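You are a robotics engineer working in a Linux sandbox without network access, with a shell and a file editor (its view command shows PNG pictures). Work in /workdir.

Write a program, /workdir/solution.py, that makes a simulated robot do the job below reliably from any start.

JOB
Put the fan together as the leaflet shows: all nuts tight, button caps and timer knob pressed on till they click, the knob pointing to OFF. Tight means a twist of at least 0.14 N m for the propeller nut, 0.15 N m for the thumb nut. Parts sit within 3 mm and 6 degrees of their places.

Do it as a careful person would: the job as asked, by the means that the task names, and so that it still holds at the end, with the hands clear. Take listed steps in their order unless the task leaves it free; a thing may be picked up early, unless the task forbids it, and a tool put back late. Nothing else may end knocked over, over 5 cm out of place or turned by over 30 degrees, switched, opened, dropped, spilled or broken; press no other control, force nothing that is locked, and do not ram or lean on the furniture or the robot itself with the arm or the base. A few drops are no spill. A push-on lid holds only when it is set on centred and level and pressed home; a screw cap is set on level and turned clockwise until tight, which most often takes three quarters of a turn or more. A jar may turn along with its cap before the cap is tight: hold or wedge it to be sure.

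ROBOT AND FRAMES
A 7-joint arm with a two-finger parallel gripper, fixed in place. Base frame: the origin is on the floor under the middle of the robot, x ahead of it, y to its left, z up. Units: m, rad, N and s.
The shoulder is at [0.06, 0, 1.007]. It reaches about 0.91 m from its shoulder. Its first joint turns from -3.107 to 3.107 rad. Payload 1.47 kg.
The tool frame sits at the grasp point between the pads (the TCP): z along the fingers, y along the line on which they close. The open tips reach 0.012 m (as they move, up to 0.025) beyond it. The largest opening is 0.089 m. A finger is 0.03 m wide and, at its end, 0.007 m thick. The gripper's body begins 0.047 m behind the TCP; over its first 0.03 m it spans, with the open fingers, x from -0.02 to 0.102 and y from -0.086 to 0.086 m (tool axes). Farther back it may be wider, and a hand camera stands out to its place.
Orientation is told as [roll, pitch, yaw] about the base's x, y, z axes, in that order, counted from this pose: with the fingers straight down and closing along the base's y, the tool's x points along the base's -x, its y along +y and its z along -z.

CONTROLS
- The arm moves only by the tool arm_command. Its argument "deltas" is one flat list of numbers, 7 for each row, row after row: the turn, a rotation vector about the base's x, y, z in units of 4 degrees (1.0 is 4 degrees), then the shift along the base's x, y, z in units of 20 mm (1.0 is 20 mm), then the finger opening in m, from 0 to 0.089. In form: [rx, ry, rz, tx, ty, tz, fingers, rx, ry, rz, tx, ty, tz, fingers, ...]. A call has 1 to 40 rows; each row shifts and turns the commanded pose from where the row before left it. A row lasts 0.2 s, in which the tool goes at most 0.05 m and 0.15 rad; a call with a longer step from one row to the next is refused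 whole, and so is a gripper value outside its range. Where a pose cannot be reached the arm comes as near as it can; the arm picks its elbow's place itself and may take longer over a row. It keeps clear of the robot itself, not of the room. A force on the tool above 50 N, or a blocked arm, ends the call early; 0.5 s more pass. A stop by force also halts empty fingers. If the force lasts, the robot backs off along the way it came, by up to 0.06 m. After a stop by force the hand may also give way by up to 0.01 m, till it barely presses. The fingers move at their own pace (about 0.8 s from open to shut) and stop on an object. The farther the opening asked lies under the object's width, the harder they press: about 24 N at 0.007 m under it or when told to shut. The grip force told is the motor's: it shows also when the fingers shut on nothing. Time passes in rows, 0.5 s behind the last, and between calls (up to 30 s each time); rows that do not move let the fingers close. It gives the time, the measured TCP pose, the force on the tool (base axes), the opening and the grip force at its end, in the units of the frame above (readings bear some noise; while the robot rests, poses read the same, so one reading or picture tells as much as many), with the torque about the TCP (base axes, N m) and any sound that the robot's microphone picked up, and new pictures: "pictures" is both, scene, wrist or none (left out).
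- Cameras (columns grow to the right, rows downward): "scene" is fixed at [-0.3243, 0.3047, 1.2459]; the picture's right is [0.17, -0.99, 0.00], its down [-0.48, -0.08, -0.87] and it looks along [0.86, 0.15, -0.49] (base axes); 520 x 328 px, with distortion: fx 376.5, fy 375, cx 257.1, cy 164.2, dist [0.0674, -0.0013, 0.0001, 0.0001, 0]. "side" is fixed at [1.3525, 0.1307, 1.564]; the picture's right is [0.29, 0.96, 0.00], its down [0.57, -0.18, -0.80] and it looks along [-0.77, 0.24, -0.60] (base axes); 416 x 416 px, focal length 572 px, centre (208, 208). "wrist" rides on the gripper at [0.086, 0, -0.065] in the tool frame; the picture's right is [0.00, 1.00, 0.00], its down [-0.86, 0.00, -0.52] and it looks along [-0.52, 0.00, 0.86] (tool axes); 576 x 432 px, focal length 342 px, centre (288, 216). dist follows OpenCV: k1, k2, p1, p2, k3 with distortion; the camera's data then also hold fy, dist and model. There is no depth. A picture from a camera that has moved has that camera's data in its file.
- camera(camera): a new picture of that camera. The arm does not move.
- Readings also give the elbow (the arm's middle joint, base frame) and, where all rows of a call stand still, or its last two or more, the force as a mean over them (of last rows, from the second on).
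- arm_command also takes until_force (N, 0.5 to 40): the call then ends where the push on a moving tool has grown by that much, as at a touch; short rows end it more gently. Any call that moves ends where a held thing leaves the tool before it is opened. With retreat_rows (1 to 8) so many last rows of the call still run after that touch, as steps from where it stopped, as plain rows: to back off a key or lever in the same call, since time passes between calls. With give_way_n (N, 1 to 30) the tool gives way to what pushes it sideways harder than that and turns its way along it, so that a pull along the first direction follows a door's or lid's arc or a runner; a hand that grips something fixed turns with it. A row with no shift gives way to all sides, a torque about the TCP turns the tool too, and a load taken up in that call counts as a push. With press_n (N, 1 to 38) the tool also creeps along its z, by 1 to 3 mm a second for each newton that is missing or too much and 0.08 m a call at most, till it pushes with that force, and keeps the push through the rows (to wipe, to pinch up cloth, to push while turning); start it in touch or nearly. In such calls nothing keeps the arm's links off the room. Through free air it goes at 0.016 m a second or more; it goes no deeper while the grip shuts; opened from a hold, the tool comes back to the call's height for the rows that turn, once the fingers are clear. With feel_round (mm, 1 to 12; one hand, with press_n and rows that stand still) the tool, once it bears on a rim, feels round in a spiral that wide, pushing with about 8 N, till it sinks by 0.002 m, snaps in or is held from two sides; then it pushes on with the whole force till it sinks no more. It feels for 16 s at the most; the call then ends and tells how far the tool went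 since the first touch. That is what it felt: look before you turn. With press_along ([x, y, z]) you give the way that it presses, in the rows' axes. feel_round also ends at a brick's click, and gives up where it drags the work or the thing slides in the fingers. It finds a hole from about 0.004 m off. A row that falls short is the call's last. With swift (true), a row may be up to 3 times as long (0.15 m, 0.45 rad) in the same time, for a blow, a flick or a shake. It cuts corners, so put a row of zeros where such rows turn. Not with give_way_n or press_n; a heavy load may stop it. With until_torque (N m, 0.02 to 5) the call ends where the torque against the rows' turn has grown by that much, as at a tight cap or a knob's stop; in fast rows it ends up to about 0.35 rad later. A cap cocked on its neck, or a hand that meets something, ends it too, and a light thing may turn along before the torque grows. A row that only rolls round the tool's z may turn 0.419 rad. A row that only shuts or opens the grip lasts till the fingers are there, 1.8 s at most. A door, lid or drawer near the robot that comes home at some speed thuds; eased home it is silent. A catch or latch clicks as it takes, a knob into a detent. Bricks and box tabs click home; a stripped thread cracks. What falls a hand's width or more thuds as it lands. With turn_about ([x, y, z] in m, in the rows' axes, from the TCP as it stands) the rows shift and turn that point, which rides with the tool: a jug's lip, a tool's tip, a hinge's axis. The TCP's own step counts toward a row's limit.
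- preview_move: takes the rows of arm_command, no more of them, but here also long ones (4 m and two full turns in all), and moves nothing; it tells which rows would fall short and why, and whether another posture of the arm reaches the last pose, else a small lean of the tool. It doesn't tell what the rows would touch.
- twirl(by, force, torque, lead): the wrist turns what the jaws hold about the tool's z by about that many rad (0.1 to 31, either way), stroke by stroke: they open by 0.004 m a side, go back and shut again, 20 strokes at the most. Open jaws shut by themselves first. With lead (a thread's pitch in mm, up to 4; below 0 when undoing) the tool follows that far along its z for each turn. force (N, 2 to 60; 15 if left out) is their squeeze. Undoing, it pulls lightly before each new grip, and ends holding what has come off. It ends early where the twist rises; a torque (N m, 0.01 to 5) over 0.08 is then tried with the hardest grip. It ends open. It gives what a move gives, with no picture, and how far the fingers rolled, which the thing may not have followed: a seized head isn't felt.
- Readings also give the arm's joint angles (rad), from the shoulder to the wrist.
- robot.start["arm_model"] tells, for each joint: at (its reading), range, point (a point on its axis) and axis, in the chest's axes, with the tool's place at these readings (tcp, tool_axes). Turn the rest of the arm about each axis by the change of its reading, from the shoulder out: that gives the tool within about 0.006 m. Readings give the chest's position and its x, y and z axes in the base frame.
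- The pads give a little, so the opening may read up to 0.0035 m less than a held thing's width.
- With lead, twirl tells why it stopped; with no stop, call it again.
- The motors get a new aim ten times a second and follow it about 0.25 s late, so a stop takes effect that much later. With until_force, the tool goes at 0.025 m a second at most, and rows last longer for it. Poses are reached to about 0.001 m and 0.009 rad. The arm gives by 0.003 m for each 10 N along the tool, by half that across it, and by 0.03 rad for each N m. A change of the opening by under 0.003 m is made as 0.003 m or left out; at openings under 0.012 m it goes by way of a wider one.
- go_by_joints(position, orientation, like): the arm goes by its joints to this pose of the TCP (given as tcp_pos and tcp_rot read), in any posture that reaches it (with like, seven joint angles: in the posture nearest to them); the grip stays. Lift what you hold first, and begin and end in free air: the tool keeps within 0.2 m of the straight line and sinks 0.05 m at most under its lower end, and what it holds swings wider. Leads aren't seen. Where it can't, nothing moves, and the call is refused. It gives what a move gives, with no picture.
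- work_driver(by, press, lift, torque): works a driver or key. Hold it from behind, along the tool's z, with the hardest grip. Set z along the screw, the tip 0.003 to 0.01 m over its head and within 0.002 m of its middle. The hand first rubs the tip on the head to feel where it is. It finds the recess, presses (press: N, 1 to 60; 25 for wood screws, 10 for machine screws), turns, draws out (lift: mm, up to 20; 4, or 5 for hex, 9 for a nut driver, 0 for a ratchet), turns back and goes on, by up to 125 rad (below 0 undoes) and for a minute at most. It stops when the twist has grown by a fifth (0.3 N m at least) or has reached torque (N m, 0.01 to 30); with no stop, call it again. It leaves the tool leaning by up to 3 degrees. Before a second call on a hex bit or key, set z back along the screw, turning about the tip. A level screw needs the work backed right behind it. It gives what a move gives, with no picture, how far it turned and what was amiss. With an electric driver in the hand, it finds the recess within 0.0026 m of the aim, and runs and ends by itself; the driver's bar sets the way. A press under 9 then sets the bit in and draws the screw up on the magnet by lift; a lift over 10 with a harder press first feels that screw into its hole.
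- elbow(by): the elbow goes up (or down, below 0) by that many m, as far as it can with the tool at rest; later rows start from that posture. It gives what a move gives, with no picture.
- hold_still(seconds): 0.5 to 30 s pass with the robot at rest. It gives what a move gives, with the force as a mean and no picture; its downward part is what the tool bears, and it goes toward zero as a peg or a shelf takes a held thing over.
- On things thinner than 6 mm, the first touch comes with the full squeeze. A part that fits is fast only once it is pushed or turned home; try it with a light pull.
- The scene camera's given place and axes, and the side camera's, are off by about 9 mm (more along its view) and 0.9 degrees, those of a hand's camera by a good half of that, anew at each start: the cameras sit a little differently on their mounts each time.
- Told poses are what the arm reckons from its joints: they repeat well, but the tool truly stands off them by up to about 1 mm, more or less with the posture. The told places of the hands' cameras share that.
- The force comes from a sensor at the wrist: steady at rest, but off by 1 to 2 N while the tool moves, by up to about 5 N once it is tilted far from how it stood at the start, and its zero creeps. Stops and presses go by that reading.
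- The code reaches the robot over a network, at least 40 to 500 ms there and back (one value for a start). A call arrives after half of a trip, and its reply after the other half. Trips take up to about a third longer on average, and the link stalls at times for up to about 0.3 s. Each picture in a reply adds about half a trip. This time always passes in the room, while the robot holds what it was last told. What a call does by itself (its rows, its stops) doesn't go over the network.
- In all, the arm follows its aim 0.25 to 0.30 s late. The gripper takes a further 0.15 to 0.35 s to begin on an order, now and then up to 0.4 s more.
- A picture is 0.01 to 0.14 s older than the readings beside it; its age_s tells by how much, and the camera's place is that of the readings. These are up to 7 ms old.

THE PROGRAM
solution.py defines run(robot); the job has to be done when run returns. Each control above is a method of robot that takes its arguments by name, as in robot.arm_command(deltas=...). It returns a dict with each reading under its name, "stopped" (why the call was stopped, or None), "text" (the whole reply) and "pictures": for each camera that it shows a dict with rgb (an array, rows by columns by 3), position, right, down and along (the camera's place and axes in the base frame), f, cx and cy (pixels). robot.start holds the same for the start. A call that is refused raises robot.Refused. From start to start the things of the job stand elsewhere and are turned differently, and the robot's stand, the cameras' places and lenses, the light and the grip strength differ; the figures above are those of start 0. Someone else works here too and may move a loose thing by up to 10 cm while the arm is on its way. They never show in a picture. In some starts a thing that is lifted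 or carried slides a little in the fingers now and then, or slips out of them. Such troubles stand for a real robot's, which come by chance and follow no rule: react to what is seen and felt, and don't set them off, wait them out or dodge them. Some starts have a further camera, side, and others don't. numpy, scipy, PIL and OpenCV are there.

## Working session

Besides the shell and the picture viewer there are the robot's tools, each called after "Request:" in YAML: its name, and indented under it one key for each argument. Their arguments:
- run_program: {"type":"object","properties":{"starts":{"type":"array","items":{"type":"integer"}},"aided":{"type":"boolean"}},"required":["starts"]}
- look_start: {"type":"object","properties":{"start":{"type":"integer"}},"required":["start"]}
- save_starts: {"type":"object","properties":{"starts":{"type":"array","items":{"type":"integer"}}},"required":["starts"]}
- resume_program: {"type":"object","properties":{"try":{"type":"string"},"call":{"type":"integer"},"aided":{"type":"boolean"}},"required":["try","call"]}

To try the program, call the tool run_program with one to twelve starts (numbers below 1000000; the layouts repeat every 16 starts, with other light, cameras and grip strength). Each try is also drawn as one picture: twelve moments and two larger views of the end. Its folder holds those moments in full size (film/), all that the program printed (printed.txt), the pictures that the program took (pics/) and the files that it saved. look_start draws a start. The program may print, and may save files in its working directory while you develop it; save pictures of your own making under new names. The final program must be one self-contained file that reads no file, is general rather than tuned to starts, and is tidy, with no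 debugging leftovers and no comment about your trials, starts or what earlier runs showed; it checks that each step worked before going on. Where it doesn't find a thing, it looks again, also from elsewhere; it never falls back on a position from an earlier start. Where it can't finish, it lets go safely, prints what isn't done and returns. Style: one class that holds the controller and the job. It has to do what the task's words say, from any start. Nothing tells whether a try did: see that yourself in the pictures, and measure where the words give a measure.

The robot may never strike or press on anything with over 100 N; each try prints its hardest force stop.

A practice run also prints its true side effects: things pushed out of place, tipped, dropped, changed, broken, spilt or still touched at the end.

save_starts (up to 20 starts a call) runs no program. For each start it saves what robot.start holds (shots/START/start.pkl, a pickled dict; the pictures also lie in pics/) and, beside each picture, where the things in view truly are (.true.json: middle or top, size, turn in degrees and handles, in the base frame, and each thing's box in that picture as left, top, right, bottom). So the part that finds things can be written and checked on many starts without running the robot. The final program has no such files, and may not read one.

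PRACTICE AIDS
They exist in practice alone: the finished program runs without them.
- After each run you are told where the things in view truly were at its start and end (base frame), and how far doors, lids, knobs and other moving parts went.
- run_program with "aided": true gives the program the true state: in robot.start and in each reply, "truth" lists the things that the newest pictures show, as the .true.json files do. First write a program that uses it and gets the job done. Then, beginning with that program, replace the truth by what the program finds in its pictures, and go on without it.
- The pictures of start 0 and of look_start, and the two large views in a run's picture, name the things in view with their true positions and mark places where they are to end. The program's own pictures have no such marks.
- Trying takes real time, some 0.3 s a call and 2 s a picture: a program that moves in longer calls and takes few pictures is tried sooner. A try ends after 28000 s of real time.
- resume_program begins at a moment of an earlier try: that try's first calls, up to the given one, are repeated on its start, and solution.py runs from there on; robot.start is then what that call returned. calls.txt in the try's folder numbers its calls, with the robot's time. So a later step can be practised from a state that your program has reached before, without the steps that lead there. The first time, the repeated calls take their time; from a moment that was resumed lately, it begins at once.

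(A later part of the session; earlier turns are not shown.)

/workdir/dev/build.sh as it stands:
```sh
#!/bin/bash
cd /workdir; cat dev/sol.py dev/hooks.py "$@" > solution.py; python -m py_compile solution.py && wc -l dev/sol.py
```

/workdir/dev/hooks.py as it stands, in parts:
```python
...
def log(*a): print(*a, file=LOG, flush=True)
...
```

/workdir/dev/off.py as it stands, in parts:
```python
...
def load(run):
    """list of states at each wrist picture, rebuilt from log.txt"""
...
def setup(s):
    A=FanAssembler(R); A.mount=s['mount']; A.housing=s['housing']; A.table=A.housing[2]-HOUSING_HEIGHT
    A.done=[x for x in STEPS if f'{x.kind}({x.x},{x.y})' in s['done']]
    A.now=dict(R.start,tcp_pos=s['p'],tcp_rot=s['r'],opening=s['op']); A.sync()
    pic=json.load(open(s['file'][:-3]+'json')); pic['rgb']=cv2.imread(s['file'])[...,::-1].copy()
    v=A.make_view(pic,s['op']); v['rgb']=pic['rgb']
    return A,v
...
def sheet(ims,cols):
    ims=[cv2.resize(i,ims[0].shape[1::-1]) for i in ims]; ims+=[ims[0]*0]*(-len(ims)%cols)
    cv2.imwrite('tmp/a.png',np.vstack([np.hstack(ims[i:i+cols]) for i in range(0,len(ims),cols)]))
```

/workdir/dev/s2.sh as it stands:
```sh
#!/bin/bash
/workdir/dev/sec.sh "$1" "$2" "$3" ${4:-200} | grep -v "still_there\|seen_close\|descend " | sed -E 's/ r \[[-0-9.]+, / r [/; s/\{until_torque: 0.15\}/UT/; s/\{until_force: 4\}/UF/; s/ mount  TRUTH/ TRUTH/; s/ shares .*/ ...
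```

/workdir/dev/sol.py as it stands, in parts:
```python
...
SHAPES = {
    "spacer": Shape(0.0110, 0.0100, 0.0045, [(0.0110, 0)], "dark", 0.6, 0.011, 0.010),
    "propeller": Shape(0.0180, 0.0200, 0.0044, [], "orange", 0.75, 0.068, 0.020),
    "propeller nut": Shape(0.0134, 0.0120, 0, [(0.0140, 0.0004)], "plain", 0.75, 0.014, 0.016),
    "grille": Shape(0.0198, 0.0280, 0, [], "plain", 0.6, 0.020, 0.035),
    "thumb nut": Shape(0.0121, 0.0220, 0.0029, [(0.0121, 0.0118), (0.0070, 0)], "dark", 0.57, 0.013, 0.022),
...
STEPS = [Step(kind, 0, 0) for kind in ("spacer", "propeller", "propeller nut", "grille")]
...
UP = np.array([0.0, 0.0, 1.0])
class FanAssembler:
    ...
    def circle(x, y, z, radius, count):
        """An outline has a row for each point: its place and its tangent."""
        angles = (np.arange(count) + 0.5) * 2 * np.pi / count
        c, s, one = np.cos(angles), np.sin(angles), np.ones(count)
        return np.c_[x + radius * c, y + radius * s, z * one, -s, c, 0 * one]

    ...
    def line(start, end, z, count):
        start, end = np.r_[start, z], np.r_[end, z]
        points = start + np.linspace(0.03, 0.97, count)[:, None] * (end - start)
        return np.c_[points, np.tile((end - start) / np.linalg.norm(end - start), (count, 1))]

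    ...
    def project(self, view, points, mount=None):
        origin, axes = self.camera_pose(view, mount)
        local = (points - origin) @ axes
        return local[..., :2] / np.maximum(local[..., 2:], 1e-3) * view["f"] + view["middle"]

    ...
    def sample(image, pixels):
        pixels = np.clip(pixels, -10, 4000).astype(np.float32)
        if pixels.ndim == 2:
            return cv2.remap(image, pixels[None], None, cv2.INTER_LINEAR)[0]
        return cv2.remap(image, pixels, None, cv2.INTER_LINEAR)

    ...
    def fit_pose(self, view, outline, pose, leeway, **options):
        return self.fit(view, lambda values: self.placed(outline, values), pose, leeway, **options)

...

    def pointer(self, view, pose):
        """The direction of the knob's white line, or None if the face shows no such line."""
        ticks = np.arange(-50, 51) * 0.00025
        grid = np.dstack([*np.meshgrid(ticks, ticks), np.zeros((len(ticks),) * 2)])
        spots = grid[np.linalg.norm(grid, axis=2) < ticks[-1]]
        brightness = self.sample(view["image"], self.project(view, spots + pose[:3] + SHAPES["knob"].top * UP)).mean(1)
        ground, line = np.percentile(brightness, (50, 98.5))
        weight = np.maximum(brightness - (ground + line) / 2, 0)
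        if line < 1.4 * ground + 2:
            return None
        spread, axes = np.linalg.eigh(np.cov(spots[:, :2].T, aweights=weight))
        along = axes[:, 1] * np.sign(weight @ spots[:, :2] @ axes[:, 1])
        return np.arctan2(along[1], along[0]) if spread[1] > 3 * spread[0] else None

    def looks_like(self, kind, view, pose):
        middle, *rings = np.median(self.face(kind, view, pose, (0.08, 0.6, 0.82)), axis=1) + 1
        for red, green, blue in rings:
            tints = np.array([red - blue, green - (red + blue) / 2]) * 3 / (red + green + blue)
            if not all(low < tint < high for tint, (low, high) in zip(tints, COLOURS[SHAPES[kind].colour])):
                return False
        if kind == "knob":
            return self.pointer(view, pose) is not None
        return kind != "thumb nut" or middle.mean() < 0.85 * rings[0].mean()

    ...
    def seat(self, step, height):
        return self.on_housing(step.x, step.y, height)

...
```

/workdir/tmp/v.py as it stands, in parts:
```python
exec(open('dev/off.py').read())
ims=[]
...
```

View /workdir/tmp/a.png

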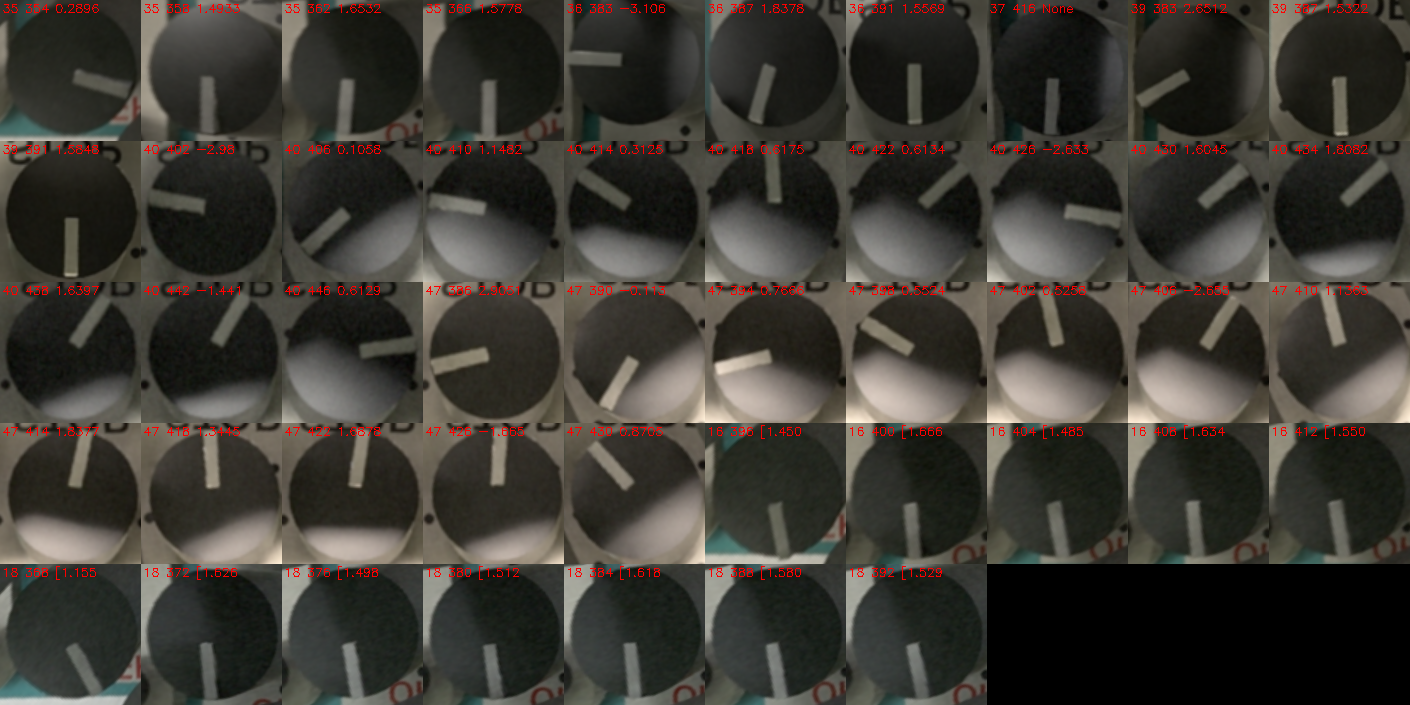

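```bash
cd /workdir; python - <<'EOF'
import re
s=open('dev/sol.py').read()
a=s.index('    def pointer(self, view, pose):'); b=s.index('    def looks_like(')
s=s[:a]+'''    def pointer(self, view, pose):
        """The direction of the knob's white line, or None if the face shows no such line."""
        middle = pose[:3] + SHAPES["knob"].top * UP
        spokes = self.circle(0, 0, 0, 1, 90)[:, None]
        across = np.arange(-8, 9)[:, None] * 0.0005
        strips = [self.sample(view["image"], self.project(view, middle + radius * spokes[..., :3] + across * spokes[..., 3:]))
                  for radius in np.arange(4, 14) * 0.001]
        light = np.log(np.mean(strips, axis=3) + 5)
        ridge = np.median(light[..., 5:-5] - np.maximum(light[..., :-10], light[..., 10:]), axis=0)
        spoke, side = np.unravel_index(ridge.argmax(), ridge.shape)
        if ridge.max() < 0.2:
            return None
        sides = np.vstack([self.line((-0.005, y), (0.005, y), 0, 16) for y in (-0.0014, 0.0014)])
        x, y, _, *tangent = spokes[spoke, 0]
        bar = np.r_[middle + 0.009 * np.array([x, y, 0]) + across[side + 5] * tangent, np.arctan2(y, x)]
        return self.fit_pose(view, sides, bar, (0.001, 0.001, 1e-5, 0.2), reaches=(2, 2, 2))[0][3]

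'''+s[b:]
open('dev/sol.py','w').write(s)
EOF
cat > dev/t8.py <<'EOF'
exec(open('dev/off.py').read())
ims=[]
for run in ['029_start35','029_start36','029_start37','029_start39','029_start40','029_start47','028_start16','028_start18']:
    S=load(run)
    for n,s in S.items():
        if s['housing'] is None or not s.get('step','').startswith('knob'): continue
        if 'pointer' in s['next'] and s['op']>0.04 and s['p'][2]<0.87 and s['p'][2]>0.83:
            A,v=setup(s); pose=A.seat(STEPS[-1],0.005)
            if np.linalg.norm(pose[:2]-s['p'][:2])>0.02: continue
            ticks=np.arange(-70,71)*0.00025
            grid=np.dstack([*np.meshgrid(ticks,ticks),np.zeros((len(ticks),)*2)])
            im=A.sample(v['image'],A.project(v,grid+pose+0.017*UP))
            res=[]; f=A.fit_pose
            A.fit_pose=lambda *a,**k:(res.append(f(*a,**k)),res[-1])[1]
            d=A.pointer(v,pose)
            i=np.ascontiguousarray((255*(im[...,::-1]/255)**0.7).astype(np.uint8))
            if d is not None:
                c=(res[0][0][:2]-pose[:2])/0.00025+70; u=np.array([np.cos(d),np.sin(d)])
                cv2.line(i,tuple(np.round((c-35*u)*16).astype(int)),tuple(np.round((c+35*u)*16).astype(int)),(0,0,255),1,cv2.LINE_AA,4)
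            cv2.putText(i,f'{run[-2:]} {n} '+('None' if d is None else f'{d:.3f} {res[0][1]:.2f}'),(2,12),0,0.4,(0,255,255),1); ims.append(i)
sheet(ims,10)
EOF
python dev/t8.py
```

```text
(no output)
```

View /workdir/tmp/a.png

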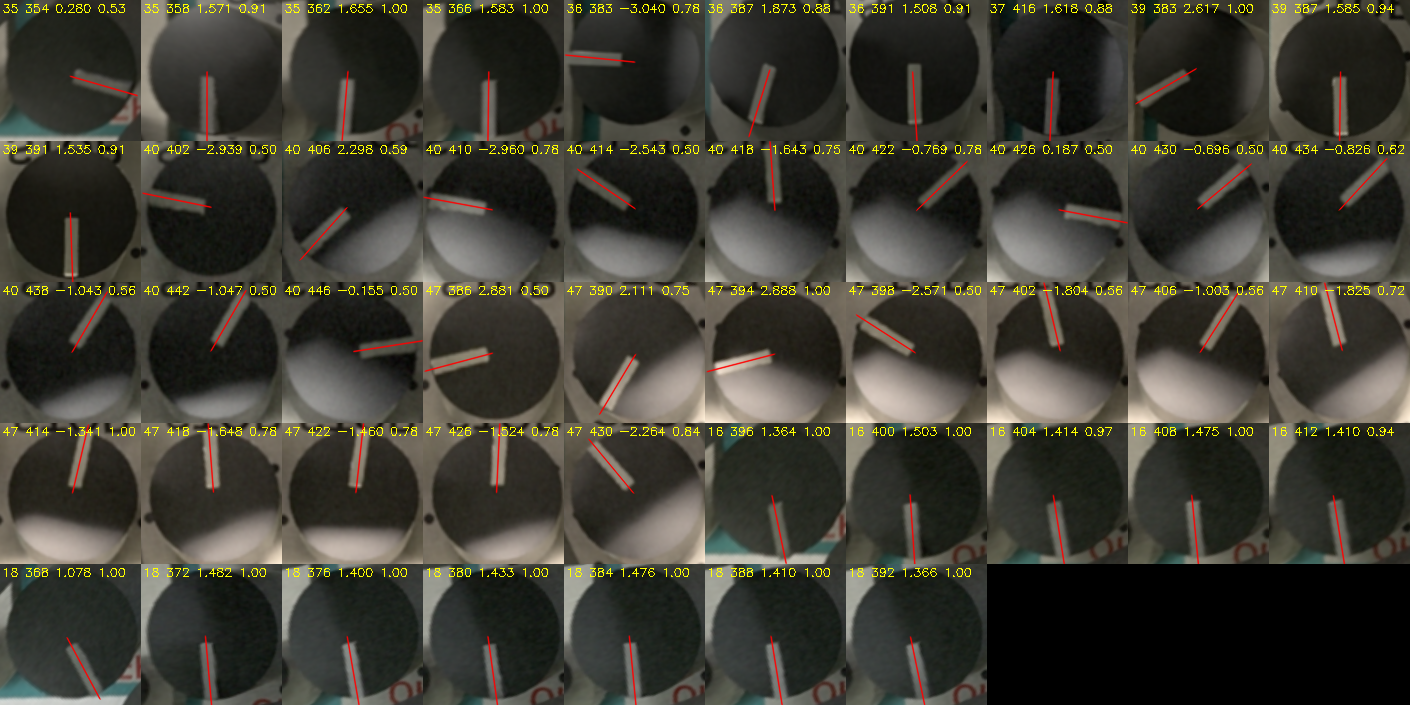

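```bash
cd /workdir; python - <<'EOF'
s=open('dev/sol.py').read()
s=s.replace('''        sides = np.vstack([self.line((-0.005, y), (0.005, y), 0, 16) for y in (-0.0014, 0.0014)])
''','''        sides = np.vstack([self.line((-0.006, y), (0.006, y), 0, 24) for y in (-0.0014, 0.0014)])
        reach = 0.0014 * view["f"] / np.linalg.norm(middle - view["origin"])
''').replace("(0.001, 0.001, 1e-5, 0.2), reaches=(2, 2, 2))","(0.001, 0.001, 1e-5, 0.2), reaches=[reach] * 3)")
open('dev/sol.py','w').write(s)
EOF
python dev/t8.py
```

```text
(no output)
```

View /workdir/tmp/a.png

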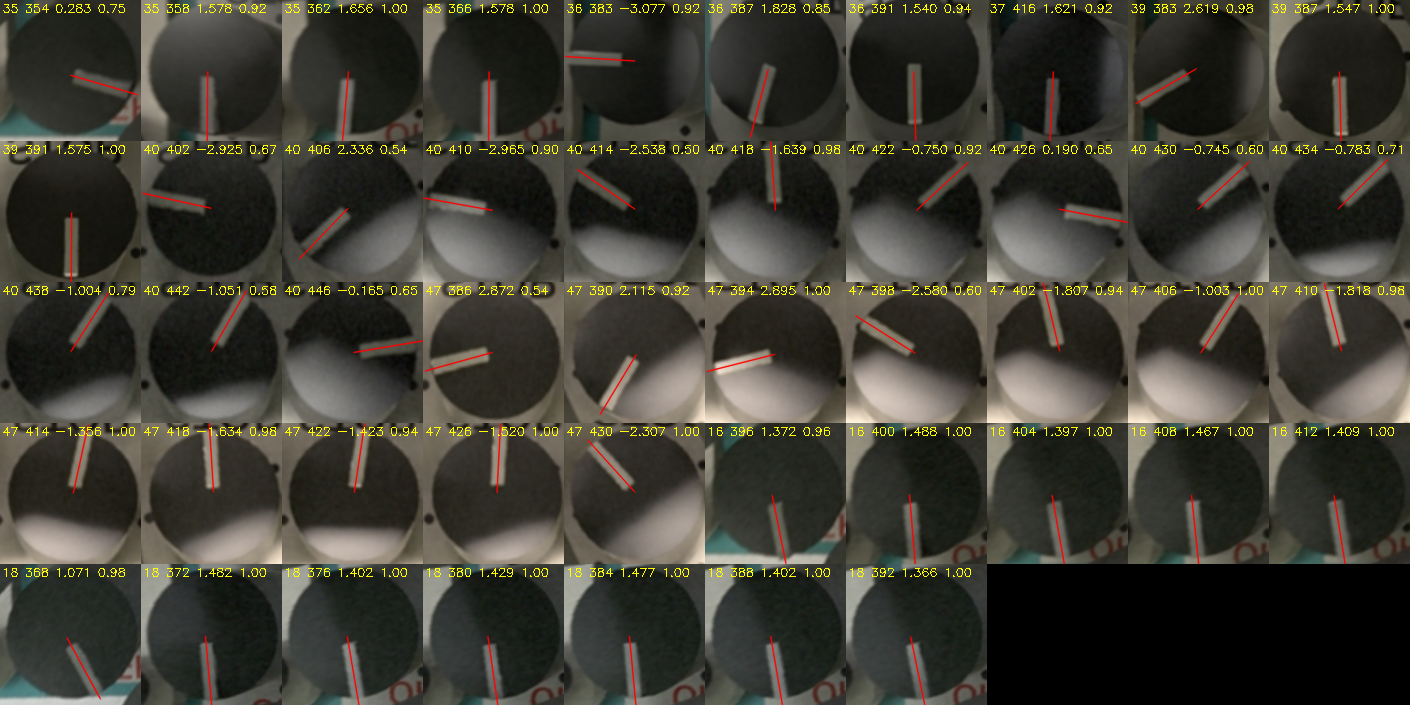

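```bash
cd /workdir; sed -i 's/for y in (-0.0014, 0.0014)\])/for y in (-0.0016, 0.0016)])/' dev/sol.py; sed -e 's/^sheet.*/print(Q)/' -e 's/^ims=\[\]/ims=[];Q=[]/' -e 's/            i=np.ascont/            Q.append((round(float(d),3),round(float(res[0][1]),2)));i=np.ascont/' dev/t8.py > tmp/t8b.py; python tmp/t8b.py; cat dev/t5.py; time python dev/t5.py | cut -c1-220
```

```text
[(0.271, 0.98), (1.58, 1.0), (1.656, 1.0), (1.579, 1.0), (-3.092, 1.0), (1.828, 0.98), (1.555, 0.92), (1.624, 1.0), (2.615, 1.0), (1.543, 1.0), (1.582, 1.0), (-2.972, 1.0), (2.403, 0.9), (-2.971, 1.0), (-2.559, 1.0), (-1.639, 1.0), (-0.735, 1.0), (0.179, 0.96), (-0.71, 0.9), (-0.747, 1.0), (-0.982, 1.0), (-1.042, 1.0), (-0.139, 1.0), (2.902, 1.0), (2.111, 1.0), (2.897, 1.0), (-2.593, 1.0), (-1.799, 1.0), (-1.008, 1.0), (-1.807, 1.0), (-1.357, 1.0), (-1.63, 1.0), (-1.415, 1.0), (-1.514, 1.0), (-2.313, 1.0), (1.38, 0.96), (1.487, 1.0), (1.397, 1.0), (1.465, 1.0), (1.41, 1.0), (1.076, 0.98), (1.484, 1.0), (1.403, 1.0), (1.427, 1.0), (1.478, 1.0), (1.403, 1.0), (1.367, 1.0)]
import sys,glob,pickle,time,collections; sys.path.insert(0,'dev')
from sol import *
np.set_printoptions(precision=3,suppress=True,linewidth=220)
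TR=pickle.load(open('tmp/truth.pkl','rb'))
NAME={'shaft spacer':'spacer','orange propeller':'propeller','front grille':'grille','blue button cap':'blue cap','white button cap':'white cap','red button cap':'red cap','timer knob':'knob','smoke cap':"lamp's smoke cap",'filler cap':"lamp's filler cap",'glass chimney':"lamp's chimney"}
class R: start=pickle.load(open('shots/0/start.pkl','rb'))
OUT={}
for r in sorted(TR,key=lambda r:int(r.split('start')[1])):
    t0=time.time(); A=FanAssembler(R)
    W={}
    for n in ['a0','s0','s1','s2','s3','s4','h0','h1','h2','h3','h4']:
        d=pickle.load(open(f'{r}/my_{n}.pkl','rb')); W[n]=A.make_view(d,d['opening'])
    O=A.housing_outline(); v=W['a0']
    pose=A.search(v,O,np.r_[v['origin'][:2],0.805,0],0.16,np.arange(-np.pi,np.pi,0.05),0.003)
    A.housing,q=A.fit_pose(v,O,pose,(0.01,0.01,0.01,0.05),reaches=(6,4,2.5,2))
    A.solve_mount([W[n] for n in('a0','h0','h1','h2','h3','h4')]); t1=time.time()
    for n in('s0','s1','s2','s3','s4'): A.note(W[n],W[n]['origin'],0.22)
    T=[(NAME.get(t['name'],t['name']),np.array(t['centre'][:2])) for t in TR[r]]
    T=[t for t in T if t[0] in SHAPES]
    miss=[(k,c) for k,c in T if not any(x['kind']==k and np.linalg.norm(x['pose'][:2]-c)<(0.006 if 'lamp' not in k else 0.012) for x in A.things)]
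    false=[(x['kind'],(x['pose'][:2]-A.housing[:2]).round(3).tolist(),round(float(x['score']),2)) for x in A.things if not any(x['kind']==k and np.linalg.norm(x['pose'][:2]-c)<(0.006 if 'lamp' not in k else 0.012) for k,c in T)]
    print(r[-2:],'q %.2f'%q,A.housing,'t %.1f %.1f'%(t1-t0,time.time()-t1),'min',min((round(float(x['score']),2),x['kind']) for x in A.things if any(x['kind']==k and np.linalg.norm(x['pose'][:2]-c)<0.006 for k,c in T)),'miss',miss,'false',false,flush=True)
    OUT[r]=(A.mount,A.housing,A.things)
pickle.dump(OUT,open('tmp/things.pkl','wb'))
16 q 1.00 [ 0.285  0.565  0.805 -0.005] t 2.1 5.1 min (0.8, "lamp's chimney") miss [] false [("lamp's filler cap", [-0.402, -0.155], 0.73), ("lamp's filler cap", [-0.397, -0.006], 0.74)]
17 q 1.00 [ 0.285  0.666  0.806 -0.001] t 2.0 4.9 min (0.82, "lamp's chimney") miss [] false []
18 q 1.00 [ 0.235  0.565  0.806 -0.004] t 2.0 4.7 min (0.78, "lamp's chimney") miss [] false [("lamp's filler cap", [-0.402, -0.155], 0.71), ("lamp's filler cap", [-0.387, -0.004], 0.67)]
19 q 0.99 [ 0.285  0.566  0.806 -0.003] t 2.0 4.7 min (0.82, "lamp's chimney") miss [] false [("lamp's filler cap", [-0.387, -0.005], 0.71)]
20 q 1.00 [ 0.235  0.616  0.806 -0.003] t 2.0 5.3 min (0.83, "lamp's chimney") miss [] false [('white cap', [-0.387, -0.058], 1.0), ("lamp's filler cap", [-0.397, -0.005], 0.71)]
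21 q 1.00 [ 0.334  0.565  0.806 -0.003] t 1.9 4.4 min (0.7, "lamp's chimney") miss [] false [("lamp's filler cap", [-0.408, -0.153], 0.67)]
22 q 1.00 [ 0.236  0.564  0.805 -0.006] t 1.9 5.0 min (0.85, "lamp's chimney") miss [] false [("lamp's filler cap", [-0.412, -0.153], 0.75), ("lamp's filler cap", [-0.387, -0.004], 0.79)]
23 q 1.00 [ 0.335  0.566  0.806 -0.005] t 1.9 5.5 min (0.84, "lamp's chimney") miss [] false [("lamp's filler cap", [-0.411, -0.155], 0.74)]
24 q 1.00 [ 0.335  0.615  0.806 -0.002] t 2.1 4.7 min (0.78, 'thumb nut') miss [] false []
25 q 0.95 [ 0.236  0.514  0.806 -0.005] t 2.0 4.9 min (0.71, 'thumb nut') miss [] false [("lamp's smoke cap", [-0.109, -0.213], 0.7), ("lamp's filler cap", [-0.408, -0.154], 0.75), ("lamp's filler cap", [-0.397, -0.004],
26 q 1.00 [ 0.284  0.565  0.806 -0.003] t 1.9 4.2 min (0.79, "lamp's chimney") miss [] false [("lamp's filler cap", [-0.402, -0.154], 0.68), ("lamp's filler cap", [-0.397, -0.005], 0.71)]
27 q 0.99 [ 0.335  0.566  0.804 -0.004] t 1.9 6.0 min (0.73, 'thumb nut') miss [] false [("lamp's filler cap", [-0.411, -0.152], 0.77), ("lamp's filler cap", [-0.39, 0.028], 0.72)]
28 q 1.00 [ 0.286  0.614  0.805 -0.004] t 1.8 5.5 min (0.86, "lamp's chimney") miss [] false [("lamp's filler cap", [-0.409, -0.153], 0.72), ("lamp's filler cap", [-0.397, -0.004], 0.74)]
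29 q 1.00 [ 0.185  0.615  0.806 -0.002] t 1.9 4.2 min (0.76, "lamp's chimney") miss [] false [("lamp's filler cap", [-0.402, -0.155], 0.71), ("lamp's filler cap", [-0.398, -0.007], 0.66)]
30 q 0.98 [ 0.285  0.515  0.805 -0.002] t 1.9 5.5 min (0.79, 'spacer') miss [] false [("lamp's filler cap", [-0.401, -0.154], 0.71), ("lamp's filler cap", [-0.388, 0.023], 0.67), ("lamp's filler cap", [-0.395, -0.006], 0
31 q 1.00 [0.335 0.616 0.806 0.001] t 1.8 5.0 min (0.85, "lamp's chimney") miss [] false [("lamp's filler cap", [-0.411, -0.153], 0.75), ("lamp's filler cap", [-0.391, 0.028], 0.71), ("lamp's filler cap", [-0.396, -0.007
real	1m51.645s
user	1m56.638s
sys	0m0.512s
```

```bash
cd /workdir; grep -h -B2 -A1 "feel_round" runs/029_*/log.txt runs/028_*/log.txt | grep -v "^--\|<< desc" | sed -E 's/ r \[[-0-9., ]+\]//; s/\{until_force: 4\}/UF/; s/STOP r[0-9]+//' | grep -B1 feel_round | grep -v "^--" | cut -c1-260 | head -80
```

```text
  #41 69.3 3 {'until_force': 4} p [0.2846, 0.6662, 0.824] F [0.4, -0.1, 0.6] T 0.0 op 0.0215 25.2 STOP stopped in row 3: the force on the tool changed by as much a 
  #42 78.1 8 {'press_n': 10, 'feel_round': 4} p [0.2851, 0.6679, 0.7934] F [0.3, -0.9, 1.5] T 0.0 op 0.0205 22.8 STOP stopped in row 8: it sank and bears again, or is held from t the tool went since the first touch: [0.0002, 0.0015, -0.0012]
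  #249 671.8 2 {'until_force': 4} p [0.3573, 0.7308, 0.873] F [-0.7, 0.0, 1.7] T 0.01 op 0.0231 24.5 STOP stopped in row 2: the force on the tool changed by as much a 
  #250 689.0 8 {'press_n': 10, 'feel_round': 4} p [0.3578, 0.7304, 0.8725] F [-1.8, 0.7, 7.9] T 0.04 op 0.0231 24.5  the tool went since the first touch: [0.0002, -0.0005, -0.0001]
  #269 727.9 2 {'until_force': 4} p [0.3564, 0.7314, 0.8718] F [-0.8, 0.1, 0.9] T -0.02 op 0.0231 24.4 STOP stopped in row 2: the force on the tool changed by as much a 
  #270 745.4 8 {'press_n': 10, 'feel_round': 4} p [0.3568, 0.7313, 0.8715] F [-0.7, 0.8, 8.3] T 0.02 op 0.0231 24.7  the tool went since the first touch: [0.0001, -0.0005, -0.0001]
  #38 70.6 3 {'until_force': 4} p [0.2839, 0.5644, 0.8232] F [0.4, 0.4, -0.1] T 0.01 op 0.0218 27.6 STOP stopped in row 3: the force on the tool changed by as much a 
  #39 81.3 8 {'press_n': 10, 'feel_round': 4} p [0.2855, 0.5609, 0.7929] F [-0.3, 0.2, 0.3] T 0.0 op 0.0218 27.2 STOP stopped in row 8: it sank and bears again, or is held from t the tool went since the first touch: [0.0014, -0.0045, -0.0002]
  #242 647.1 2 {'until_force': 4} p [0.2132, 0.6321, 0.8579] F [-0.7, -0.1, 0.0] T 0.02 op 0.0241 27.3 STOP stopped in row 2: the force on the tool changed by as much a 
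  #243 649.7 8 {'press_n': 10, 'feel_round': 4} p [0.2136, 0.631, 0.8501] F [-0.2, 0.1, 0.0] T 0.01 op 0.0233 26.2 STOP stopped in row 8: it sank and bears again, or is held from t the tool went since the first touch: [-0.0001, -0.0016, -0.0073]
  #53 99.1 3 {'until_force': 4} p [0.2347, 0.6164, 0.8367] F [0.5, -0.3, 0.0] T -0.01 op 0.0356 27.0 STOP stopped in row 3: the force on the tool changed by as much a 
  #54 102.3 8 {'press_n': 10, 'feel_round': 4} p [0.2346, 0.6158, 0.8168] F [0.0, -0.4, 0.5] T -0.01 op 0.0356 27.4 STOP stopped in row 8: it sank and bears again, or is held from t the tool went since the first touch: [-0.0002, -0.0008, -0.0198]
  #128 281.3 2 {'until_force': 4} p [0.1627, 0.5449, 0.8597] F [-0.2, -0.4, 0.1] T -0.02 op 0.0231 27.6 STOP stopped in row 2: the force on the tool changed by as much a 
  #129 284.1 8 {'press_n': 10, 'feel_round': 4} p [0.1629, 0.5427, 0.8523] F [0.4, 0.8, -0.2] T -0.01 op 0.0231 27.5 STOP stopped in row 8: it sank and bears again, or is held from t the tool went since the first touch: [0.0001, -0.0023, -0.0069]
  #177 413.8 2 {'until_force': 4} p [0.3066, 0.6851, 0.8598] F [-0.2, -0.4, -0.5] T 0.0 op 0.0231 26.9 STOP stopped in row 2: the force on the tool changed by as much a 
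  #178 431.5 8 {'press_n': 10, 'feel_round': 4} p [0.3024, 0.6824, 0.8523] F [-2.7, -3.3, 8.2] T -0.01 op 0.0231 27.2  the tool went since the first touch: [-0.004, -0.0026, -0.0013]
  #283 795.3 2 {'until_force': 4} p [0.161, 0.6857, 0.8594] F [0.5, 0.6, -0.6] T -0.01 op 0.0231 25.4 STOP stopped in row 2: the force on the tool changed by as much a 
  #284 797.9 8 {'press_n': 10, 'feel_round': 4} p [0.1617, 0.6844, 0.852] F [0.8, 1.2, 0.4] T -0.01 op 0.0231 25.8 STOP stopped in row 8: it sank and bears again, or is held from t the tool went since the first touch: [0.0007, -0.0015, -0.0075]
  #380 1014.6 2 {'until_force': 4} p [0.3469, 0.667, 0.8484] F [0.2, 0.9, -0.9] T -0.03 op 0.0328 27.3 STOP stopped in row 2: the force on the tool changed by as much a 
  #381 1020.5 8 {'press_n': 10, 'feel_round': 4} p [0.3469, 0.6642, 0.8431] F [0.2, -2.7, 1.3] T -0.03 op 0.0328 27.4 STOP stopped in row 8: it sank and bears again, or is held from t the tool went since the first touch: [-0.0001, -0.0031, 0.0003]
  #37 69.0 3 {'until_force': 4} p [0.3353, 0.5652, 0.8235] F [-0.3, 0.1, 0.4] T 0.01 op 0.022 27.7 STOP stopped in row 3: the force on the tool changed by as much a 
  #38 74.6 8 {'press_n': 10, 'feel_round': 4} p [0.3355, 0.5648, 0.7932] F [0.2, 0.1, 0.7] T 0.02 op 0.022 27.2 STOP stopped in row 8: it sank and bears again, or is held from t the tool went since the first touch: [0.0001, -0.0007, -0.03]
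  #125 285.6 2 {'until_force': 4} p [0.2655, 0.4953, 0.8561] F [0.2, 0.1, 0.7] T -0.01 op 0.0248 24.4 STOP stopped in row 2: the force on the tool changed by as much a 
  #126 291.7 8 {'press_n': 10, 'feel_round': 4} p [0.2639, 0.4933, 0.8483] F [0.4, 0.5, 0.4] T -0.03 op 0.0248 24.4 STOP stopped in row 8: it sank and bears again, or is held from t the tool went since the first touch: [-0.0018, -0.0024, -0.008]
  #264 775.0 2 {'until_force': 4} p [0.2674, 0.6394, 0.8557] F [-0.5, -0.2, 0.1] T 0.01 op 0.0236 26.5 STOP stopped in row 2: the force on the tool changed by as much a 
  #265 792.8 8 {'press_n': 10, 'feel_round': 4} p [0.2625, 0.6342, 0.8471] F [-1.6, -6.4, 10.4] T 0.01 op 0.0229 25.7  the tool went since the first touch: [-0.0045, -0.0059, -0.0009]
  #61 119.1 3 {'until_force': 4} p [0.3339, 0.5666, 0.8459] F [0.0, -0.2, -0.4] T 0.0 op 0.0352 27.3 STOP stopped in row 3: the force on the tool changed by as much a 
  #62 130.0 8 {'press_n': 10, 'feel_round': 4} p [0.3345, 0.5614, 0.8167] F [0.6, -1.9, 1.6] T 0.0 op 0.0332 22.6 STOP stopped in row 8: it sank and bears again, or is held from t the tool went since the first touch: [0.0003, -0.0044, -0.0014]
  #134 310.6 2 {'until_force': 4} p [0.2651, 0.492, 0.8579] F [0.7, -1.0, -0.5] T 0.01 op 0.0248 24.7 STOP stopped in row 2: the force on the tool changed by as much a 
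  #135 328.4 8 {'press_n': 10, 'feel_round': 4} p [0.2634, 0.4883, 0.848] F [-5.1, 4.4, 7.5] T -0.12 op 0.0236 27.1  the tool went since the first touch: [-0.0015, -0.0033, -0.0028]
  #188 464.9 2 {'until_force': 4} p [0.4035, 0.6369, 0.8605] F [-1.9, -3.3, -0.8] T 0.03 op 0.0248 25.9 STOP stopped in row 2: the force on the tool changed by as much a 
  #189 467.8 8 {'press_n': 10, 'feel_round': 4} p [0.4034, 0.6363, 0.8537] F [-0.5, -0.6, 0.6] T 0.04 op 0.0248 26.0 STOP stopped in row 8: it sank and bears again, or is held from t the tool went since the first touch: [-0.0006, -0.0006, -0.0075]
  #284 824.2 2 {'until_force': 4} p [0.2617, 0.6354, 0.8589] F [0.4, 0.1, 0.5] T 0.0 op 0.0232 27.3 STOP stopped in row 2: the force on the tool changed by as much a 
  #285 828.0 8 {'press_n': 10, 'feel_round': 4} p [0.2607, 0.6328, 0.8511] F [-0.4, -0.2, 0.8] T 0.04 op 0.0232 27.7 STOP stopped in row 8: it sank and bears again, or is held from t the tool went since the first touch: [-0.0013, -0.0028, -0.0076]
  #362 1020.1 2 {'until_force': 4} p [0.4492, 0.5704, 0.8452] F [-0.2, -0.9, 0.4] T 0.0 op 0.0188 23.0 STOP stopped in row 2: the force on the tool changed by as much a 
  #363 1024.6 8 {'press_n': 10, 'feel_round': 4} p [0.449, 0.5701, 0.8376] F [0.2, -0.6, 0.4] T 0.03 op 0.0188 23.1 STOP stopped in row 8: it sank and bears again, or is held from t the tool went since the first touch: [-0.0002, 0.0, -0.0013] | heard: snap
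  #53 111.3 3 {'until_force': 4} p [0.3353, 0.6148, 0.8384] F [0.4, -0.2, 0.2] T 0.02 op 0.0333 27.4 STOP stopped in row 3: the force on the tool changed by as much a 
  #54 119.1 8 {'press_n': 10, 'feel_round': 4} p [0.3341, 0.6118, 0.8194] F [0.7, -0.6, 1.1] T 0.02 op 0.0333 27.4 STOP stopped in row 8: it sank and bears again, or is held from t the tool went since the first touch: [-0.0011, -0.0029, 0.0001]
  #134 328.4 2 {'until_force': 4} p [0.2647, 0.5433, 0.8585] F [0.1, -1.0, 0.2] T 0.01 op 0.0249 25.4 STOP stopped in row 2: the force on the tool changed by as much a 
  #135 334.9 8 {'press_n': 10, 'feel_round': 4} p [0.2639, 0.5424, 0.8512] F [0.3, -0.2, 1.0] T -0.01 op 0.0249 25.1 STOP stopped in row 8: it sank and bears again, or is held from t the tool went since the first touch: [-0.0003, -0.0004, -0.0003]
  #122 264.1 2 {'until_force': 4} p [0.2628, 0.4952, 0.8583] F [0.4, 0.1, 0.6] T 0.0 op 0.0248 25.4 STOP stopped in row 2: the force on the tool changed by as much a 
  #123 281.8 8 {'press_n': 10, 'feel_round': 4} p [0.265, 0.4846, 0.8492] F [-3.7, 2.3, 9.2] T 0.02 op 0.0248 25.1  the tool went since the first touch: [0.0021, -0.0102, -0.0022]
  #188 428.1 2 {'until_force': 4} p [0.263, 0.4962, 0.868] F [0.2, 0.7, 0.7] T 0.01 op 0.0244 27.6 STOP stopped in row 2: the force on the tool changed by as much a 
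  #189 445.3 8 {'press_n': 10, 'feel_round': 4} p [0.2633, 0.4967, 0.868] F [-2.0, 2.3, 7.1] T 0.02 op 0.0241 27.5  the tool went since the first touch: [-0.0002, -0.0001, -0.0001]
  #208 486.1 2 {'until_force': 4} p [0.2637, 0.4971, 0.8686] F [0.2, 0.4, 0.5] T 0.01 op 0.0241 27.8 STOP stopped in row 2: the force on the tool changed by as much a 
  #209 503.3 8 {'press_n': 10, 'feel_round': 4} p [0.2629, 0.497, 0.8681] F [0.0, 2.7, 6.9] T 0.02 op 0.0231 26.2  the tool went since the first touch: [-0.0006, 0.0002, -0.0002]
  #38 69.3 3 {'until_force': 4} p [0.3342, 0.6152, 0.8247] F [-0.5, -0.2, 0.3] T 0.0 op 0.0216 18.3 STOP stopped in row 3: the force on the tool changed by as much a 
  #39 79.5 8 {'press_n': 10, 'feel_round': 4} p [0.3346, 0.6117, 0.7939] F [-0.2, 0.3, 0.5] T 0.0 op 0.0211 21.8 STOP stopped in row 8: it sank and bears again, or is held from t the tool went since the first touch: [-0.0001, -0.0039, -0.0008]
  #128 291.1 2 {'until_force': 4} p [0.2632, 0.5396, 0.8547] F [-0.7, -0.1, 0.4] T 0.0 op 0.0231 21.2 STOP stopped in row 2: the force on the tool changed by as much a 
  #129 294.2 8 {'press_n': 10, 'feel_round': 4} p [0.2647, 0.5407, 0.8472] F [0.2, -0.6, 1.2] T 0.0 op 0.0231 21.5 STOP stopped in row 8: it sank and bears again, or is held from t the tool went since the first touch: [0.0013, 0.0004, -0.0075]
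  #275 775.6 2 {'until_force': 4} p [0.2642, 0.6821, 0.8586] F [-1.0, -0.7, -0.7] T -0.01 op 0.0244 19.1 STOP stopped in row 2: the force on the tool changed by as much a 
  #276 779.1 8 {'press_n': 10, 'feel_round': 4} p [0.2636, 0.6822, 0.8513] F [-0.9, 0.6, -0.3] T -0.03 op 0.0244 19.0 STOP stopped in row 8: it sank and bears again, or is held from t the tool went since the first touch: [-0.0005, -0.0008, -0.0077]
  #55 115.0 3 {'until_force': 4} p [0.284, 0.5651, 0.8371] F [0.3, 0.1, -0.5] T 0.0 op 0.0358 22.5 STOP stopped in row 3: the force on the tool changed by as much a 
  #56 124.3 8 {'press_n': 10, 'feel_round': 4} p [0.2839, 0.5611, 0.8174] F [-0.1, 0.2, 0.9] T 0.02 op 0.0355 22.9 STOP stopped in row 8: it sank and bears again, or is held from t the tool went since the first touch: [-0.0003, -0.0039, -0.0003]
  #162 392.0 2 {'until_force': 4} p [0.214, 0.4912, 0.8584] F [-0.1, -0.8, 0.2] T -0.01 op 0.023 27.5 STOP stopped in row 2: the force on the tool changed by as much a 
  #163 394.6 8 {'press_n': 10, 'feel_round': 4} p [0.2136, 0.4906, 0.8513] F [-0.2, -0.1, 0.4] T 0.0 op 0.023 28.1 STOP stopped in row 8: it sank and bears again, or is held from t the tool went since the first touch: [-0.0003, -0.0005, -0.0066]
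  #240 642.0 2 {'until_force': 4} p [0.3541, 0.4912, 0.8572] F [0.3, -0.3, 0.2] T 0.01 op 0.023 27.1 STOP stopped in row 2: the force on the tool changed by as much a 
  #241 645.7 8 {'press_n': 10, 'feel_round': 4} p [0.356, 0.4908, 0.8496] F [0.5, -0.2, 0.7] T 0.01 op 0.023 26.8 STOP stopped in row 8: it sank and bears again, or is held from t the tool went since the first touch: [0.0011, -0.0012, -0.0075]
  #278 772.1 2 {'until_force': 4} p [0.2132, 0.6333, 0.8597] F [0.5, -0.7, 0.4] T 0.0 op 0.0237 27.6 STOP stopped in row 2: the force on the tool changed by as much a 
  #279 777.0 8 {'press_n': 10, 'feel_round': 4} p [0.2138, 0.6305, 0.8521] F [0.1, 0.7, 0.5] T 0.0 op 0.023 26.9 STOP stopped in row 8: it sank and bears again, or is held from t the tool went since the first touch: [0.0002, -0.0031, -0.0076]
  #225 550.7 2 {'until_force': 4} p [0.3016, 0.493, 0.8555] F [0.0, -0.3, 1.0] T 0.0 op 0.0227 26.8 STOP stopped in row 2: the force on the tool changed by as much a 
  #226 558.0 8 {'press_n': 10, 'feel_round': 4} p [0.305, 0.4932, 0.848] F [0.1, 0.1, 1.1] T 0.01 op 0.023 27.2 STOP stopped in row 8: it sank and bears again, or is held from t the tool went since the first touch: [0.0031, -0.0009, -0.0076]
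  #148 336.0 2 {'until_force': 4} p [0.2654, 0.5453, 0.8594] F [-0.1, 0.1, 0.7] T 0.02 op 0.0249 25.6 STOP stopped in row 2: the force on the tool changed by as much a 
  #149 342.3 8 {'press_n': 10, 'feel_round': 4} p [0.2641, 0.5425, 0.8521] F [0.4, -0.5, 0.0] T 0.0 op 0.0249 24.0 STOP stopped in row 8: it sank and bears again, or is held from t the tool went since the first touch: [-0.0008, -0.0024, -0.0005]
```

```bash
cd /workdir; cat dev/stat.py; python dev/stat.py 028 029 | cut -c1-300
```

```text
import re,glob,sys,numpy as np,collections
for d in sorted(sum((glob.glob(f'runs/{p}_start*') for p in sys.argv[1:]),[])):
    L=open(d+'/log.txt').read().split('\n'); out=[]; feel=[]; moved=0; o=None; dz=0; kind=''
    for i,l in enumerate(L):
        if l.startswith('>> do_step'): kind=l.split("'")[1].split('(')[0]
        if l.startswith('<< pick'): o=np.array(eval(re.search(r"'offset': (\[.*?\])",l)[1]))
        if l.startswith('<< calibrate'): dz=eval(re.search(r'(\[.*?\])',l)[1])[2]-0.8055
        m=re.search(r"<< measure_load.*'offset': (\[.*?\]).*foot (\[.*?\]).*TRUTH (\[.*?\]) z (\S+) yaw \S+ tilt (\S+)",l)
        if m:
            e=(np.array(eval(m[1]))-o)*1000; z=(float(m[4])+dz-eval(m[2])[2])*1000; xy=np.linalg.norm(np.array(eval(m[2]))[:2]-eval(m[3]))*1000
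            if abs(e).max()>1.7 or abs(z)>1.6 or float(m[5])>1: out.append(f'{kind} d{e.round(1).tolist()} z{z:.1f} xy{xy:.1f} tilt{m[5]}')
        if 'feel_round' in l:
            t=float(l.split()[1]); t0=[float(x.split()[1]) for x in L[max(i-4,0):i] if re.match(r'  #\d+ \d',x)][-1]; feel.append(f'{kind[:7]}:{t-t0:.0f}')
        if l.startswith('<< still_there') and '] False' in l or l.startswith('<< seen_close') and '] False' in l: moved+=1
    print(d[5:],'unseen',moved,'feel',' '.join(feel),'|','; '.join(out))
028_start16 unseen 2 feel propell:9 thumb n:3 thumb n:4 thumb n:5 | thumb nut d[-1.8, 0.1, 0.0] z1.0 xy2.1 tilt1
028_start17 unseen 1 feel  | 
028_start18 unseen 0 feel thumb n:7 | thumb nut d[-1.9, 0.3, 0.0] z2.9 xy3.0 tilt0
028_start24 unseen 0 feel thumb n:6 | 
029_start33 unseen 2 feel spacer:9 thumb n:17 thumb n:18 | thumb nut d[0.7, -0.1, -0.4] z-75.2 xy1.0 tilt0
029_start35 unseen 0 feel spacer:11 thumb n:3 | 
029_start36 unseen 2 feel propell:3 thumb n:3 thumb n:18 thumb n:3 knob:6 | 
029_start37 unseen 0 feel spacer:6 thumb n:6 thumb n:18 | thumb nut d[-1.3, -0.4, 0.0] z0.0 xy1.8 tilt2
029_start39 unseen 2 feel propell:11 thumb n:18 thumb n:3 thumb n:4 red cap:4 | 
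029_start40 unseen 2 feel propell:8 thumb n:6 | 
029_start43 unseen 0 feel thumb n:18 thumb n:17 thumb n:17 | 
029_start47 unseen 2 feel spacer:10 thumb n:3 thumb n:4 | thumb nut d[-2.5, 0.3, 0.0] z2.6 xy2.8 tilt1
```

```bash
cd /workdir; python - <<'EOF'
import pickle,numpy as np,collections
TR=pickle.load(open('tmp/truth.pkl','rb'))
D=collections.defaultdict(list)
for r,T in TR.items():
    h=[t for t in T if t['name']=='fan housing'][0]['centre']
    for t in T: D[t['name']].append([t['centre'][0]-h[0]+0.0275,t['centre'][1]-h[1],t['centre'][2]])
for k,v in D.items(): v=np.array(v); print(k,len(v),v.min(0).round(3),v.max(0).round(3))
EOF
```

```text
shaft spacer 16 [-0.249 -0.219  0.745] [ 0.121 -0.077  0.745]
orange propeller 16 [ 0.266 -0.181  0.75 ] [ 0.368 -0.133  0.75 ]
front grille 16 [0.26  0.004 0.757] [0.295 0.048 0.757]
propeller nut 16 [-0.192 -0.203  0.748] [ 0.19  -0.012  0.748]
thumb nut 64 [-0.204 -0.233  0.751] [0.224 0.003 0.751]
red button cap 16 [-0.173 -0.216  0.747] [ 0.202 -0.044  0.747]
white button cap 16 [-0.143 -0.23   0.747] [ 0.378 -0.02   0.747]
blue button cap 16 [-0.204 -0.23   0.747] [ 0.183 -0.024  0.747]
timer knob 16 [-0.113 -0.223  0.749] [ 0.218 -0.09   0.749]
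fan housing 16 [0.028 0.    0.781] [0.028 0.    0.781]
glass chimney 16 [-0.191  0.065  0.802] [-0.19   0.065  0.802]
leaflet 16 [0.08  0.229 0.873] [0.114 0.234 0.873]
smoke cap 16 [-0.196 -0.075  0.754] [-0.195 -0.075  0.754]
filler cap 16 [-0.241 -0.155  0.748] [-0.241 -0.155  0.748]
cork seal 16 [-0.31  -0.155  0.744] [-0.31  -0.155  0.744]
burner collar 16 [-0.4   -0.155  0.753] [-0.4   -0.155  0.753]
lamp tank 16 [-0.341 -0.005  0.773] [-0.341 -0.005  0.773]
```

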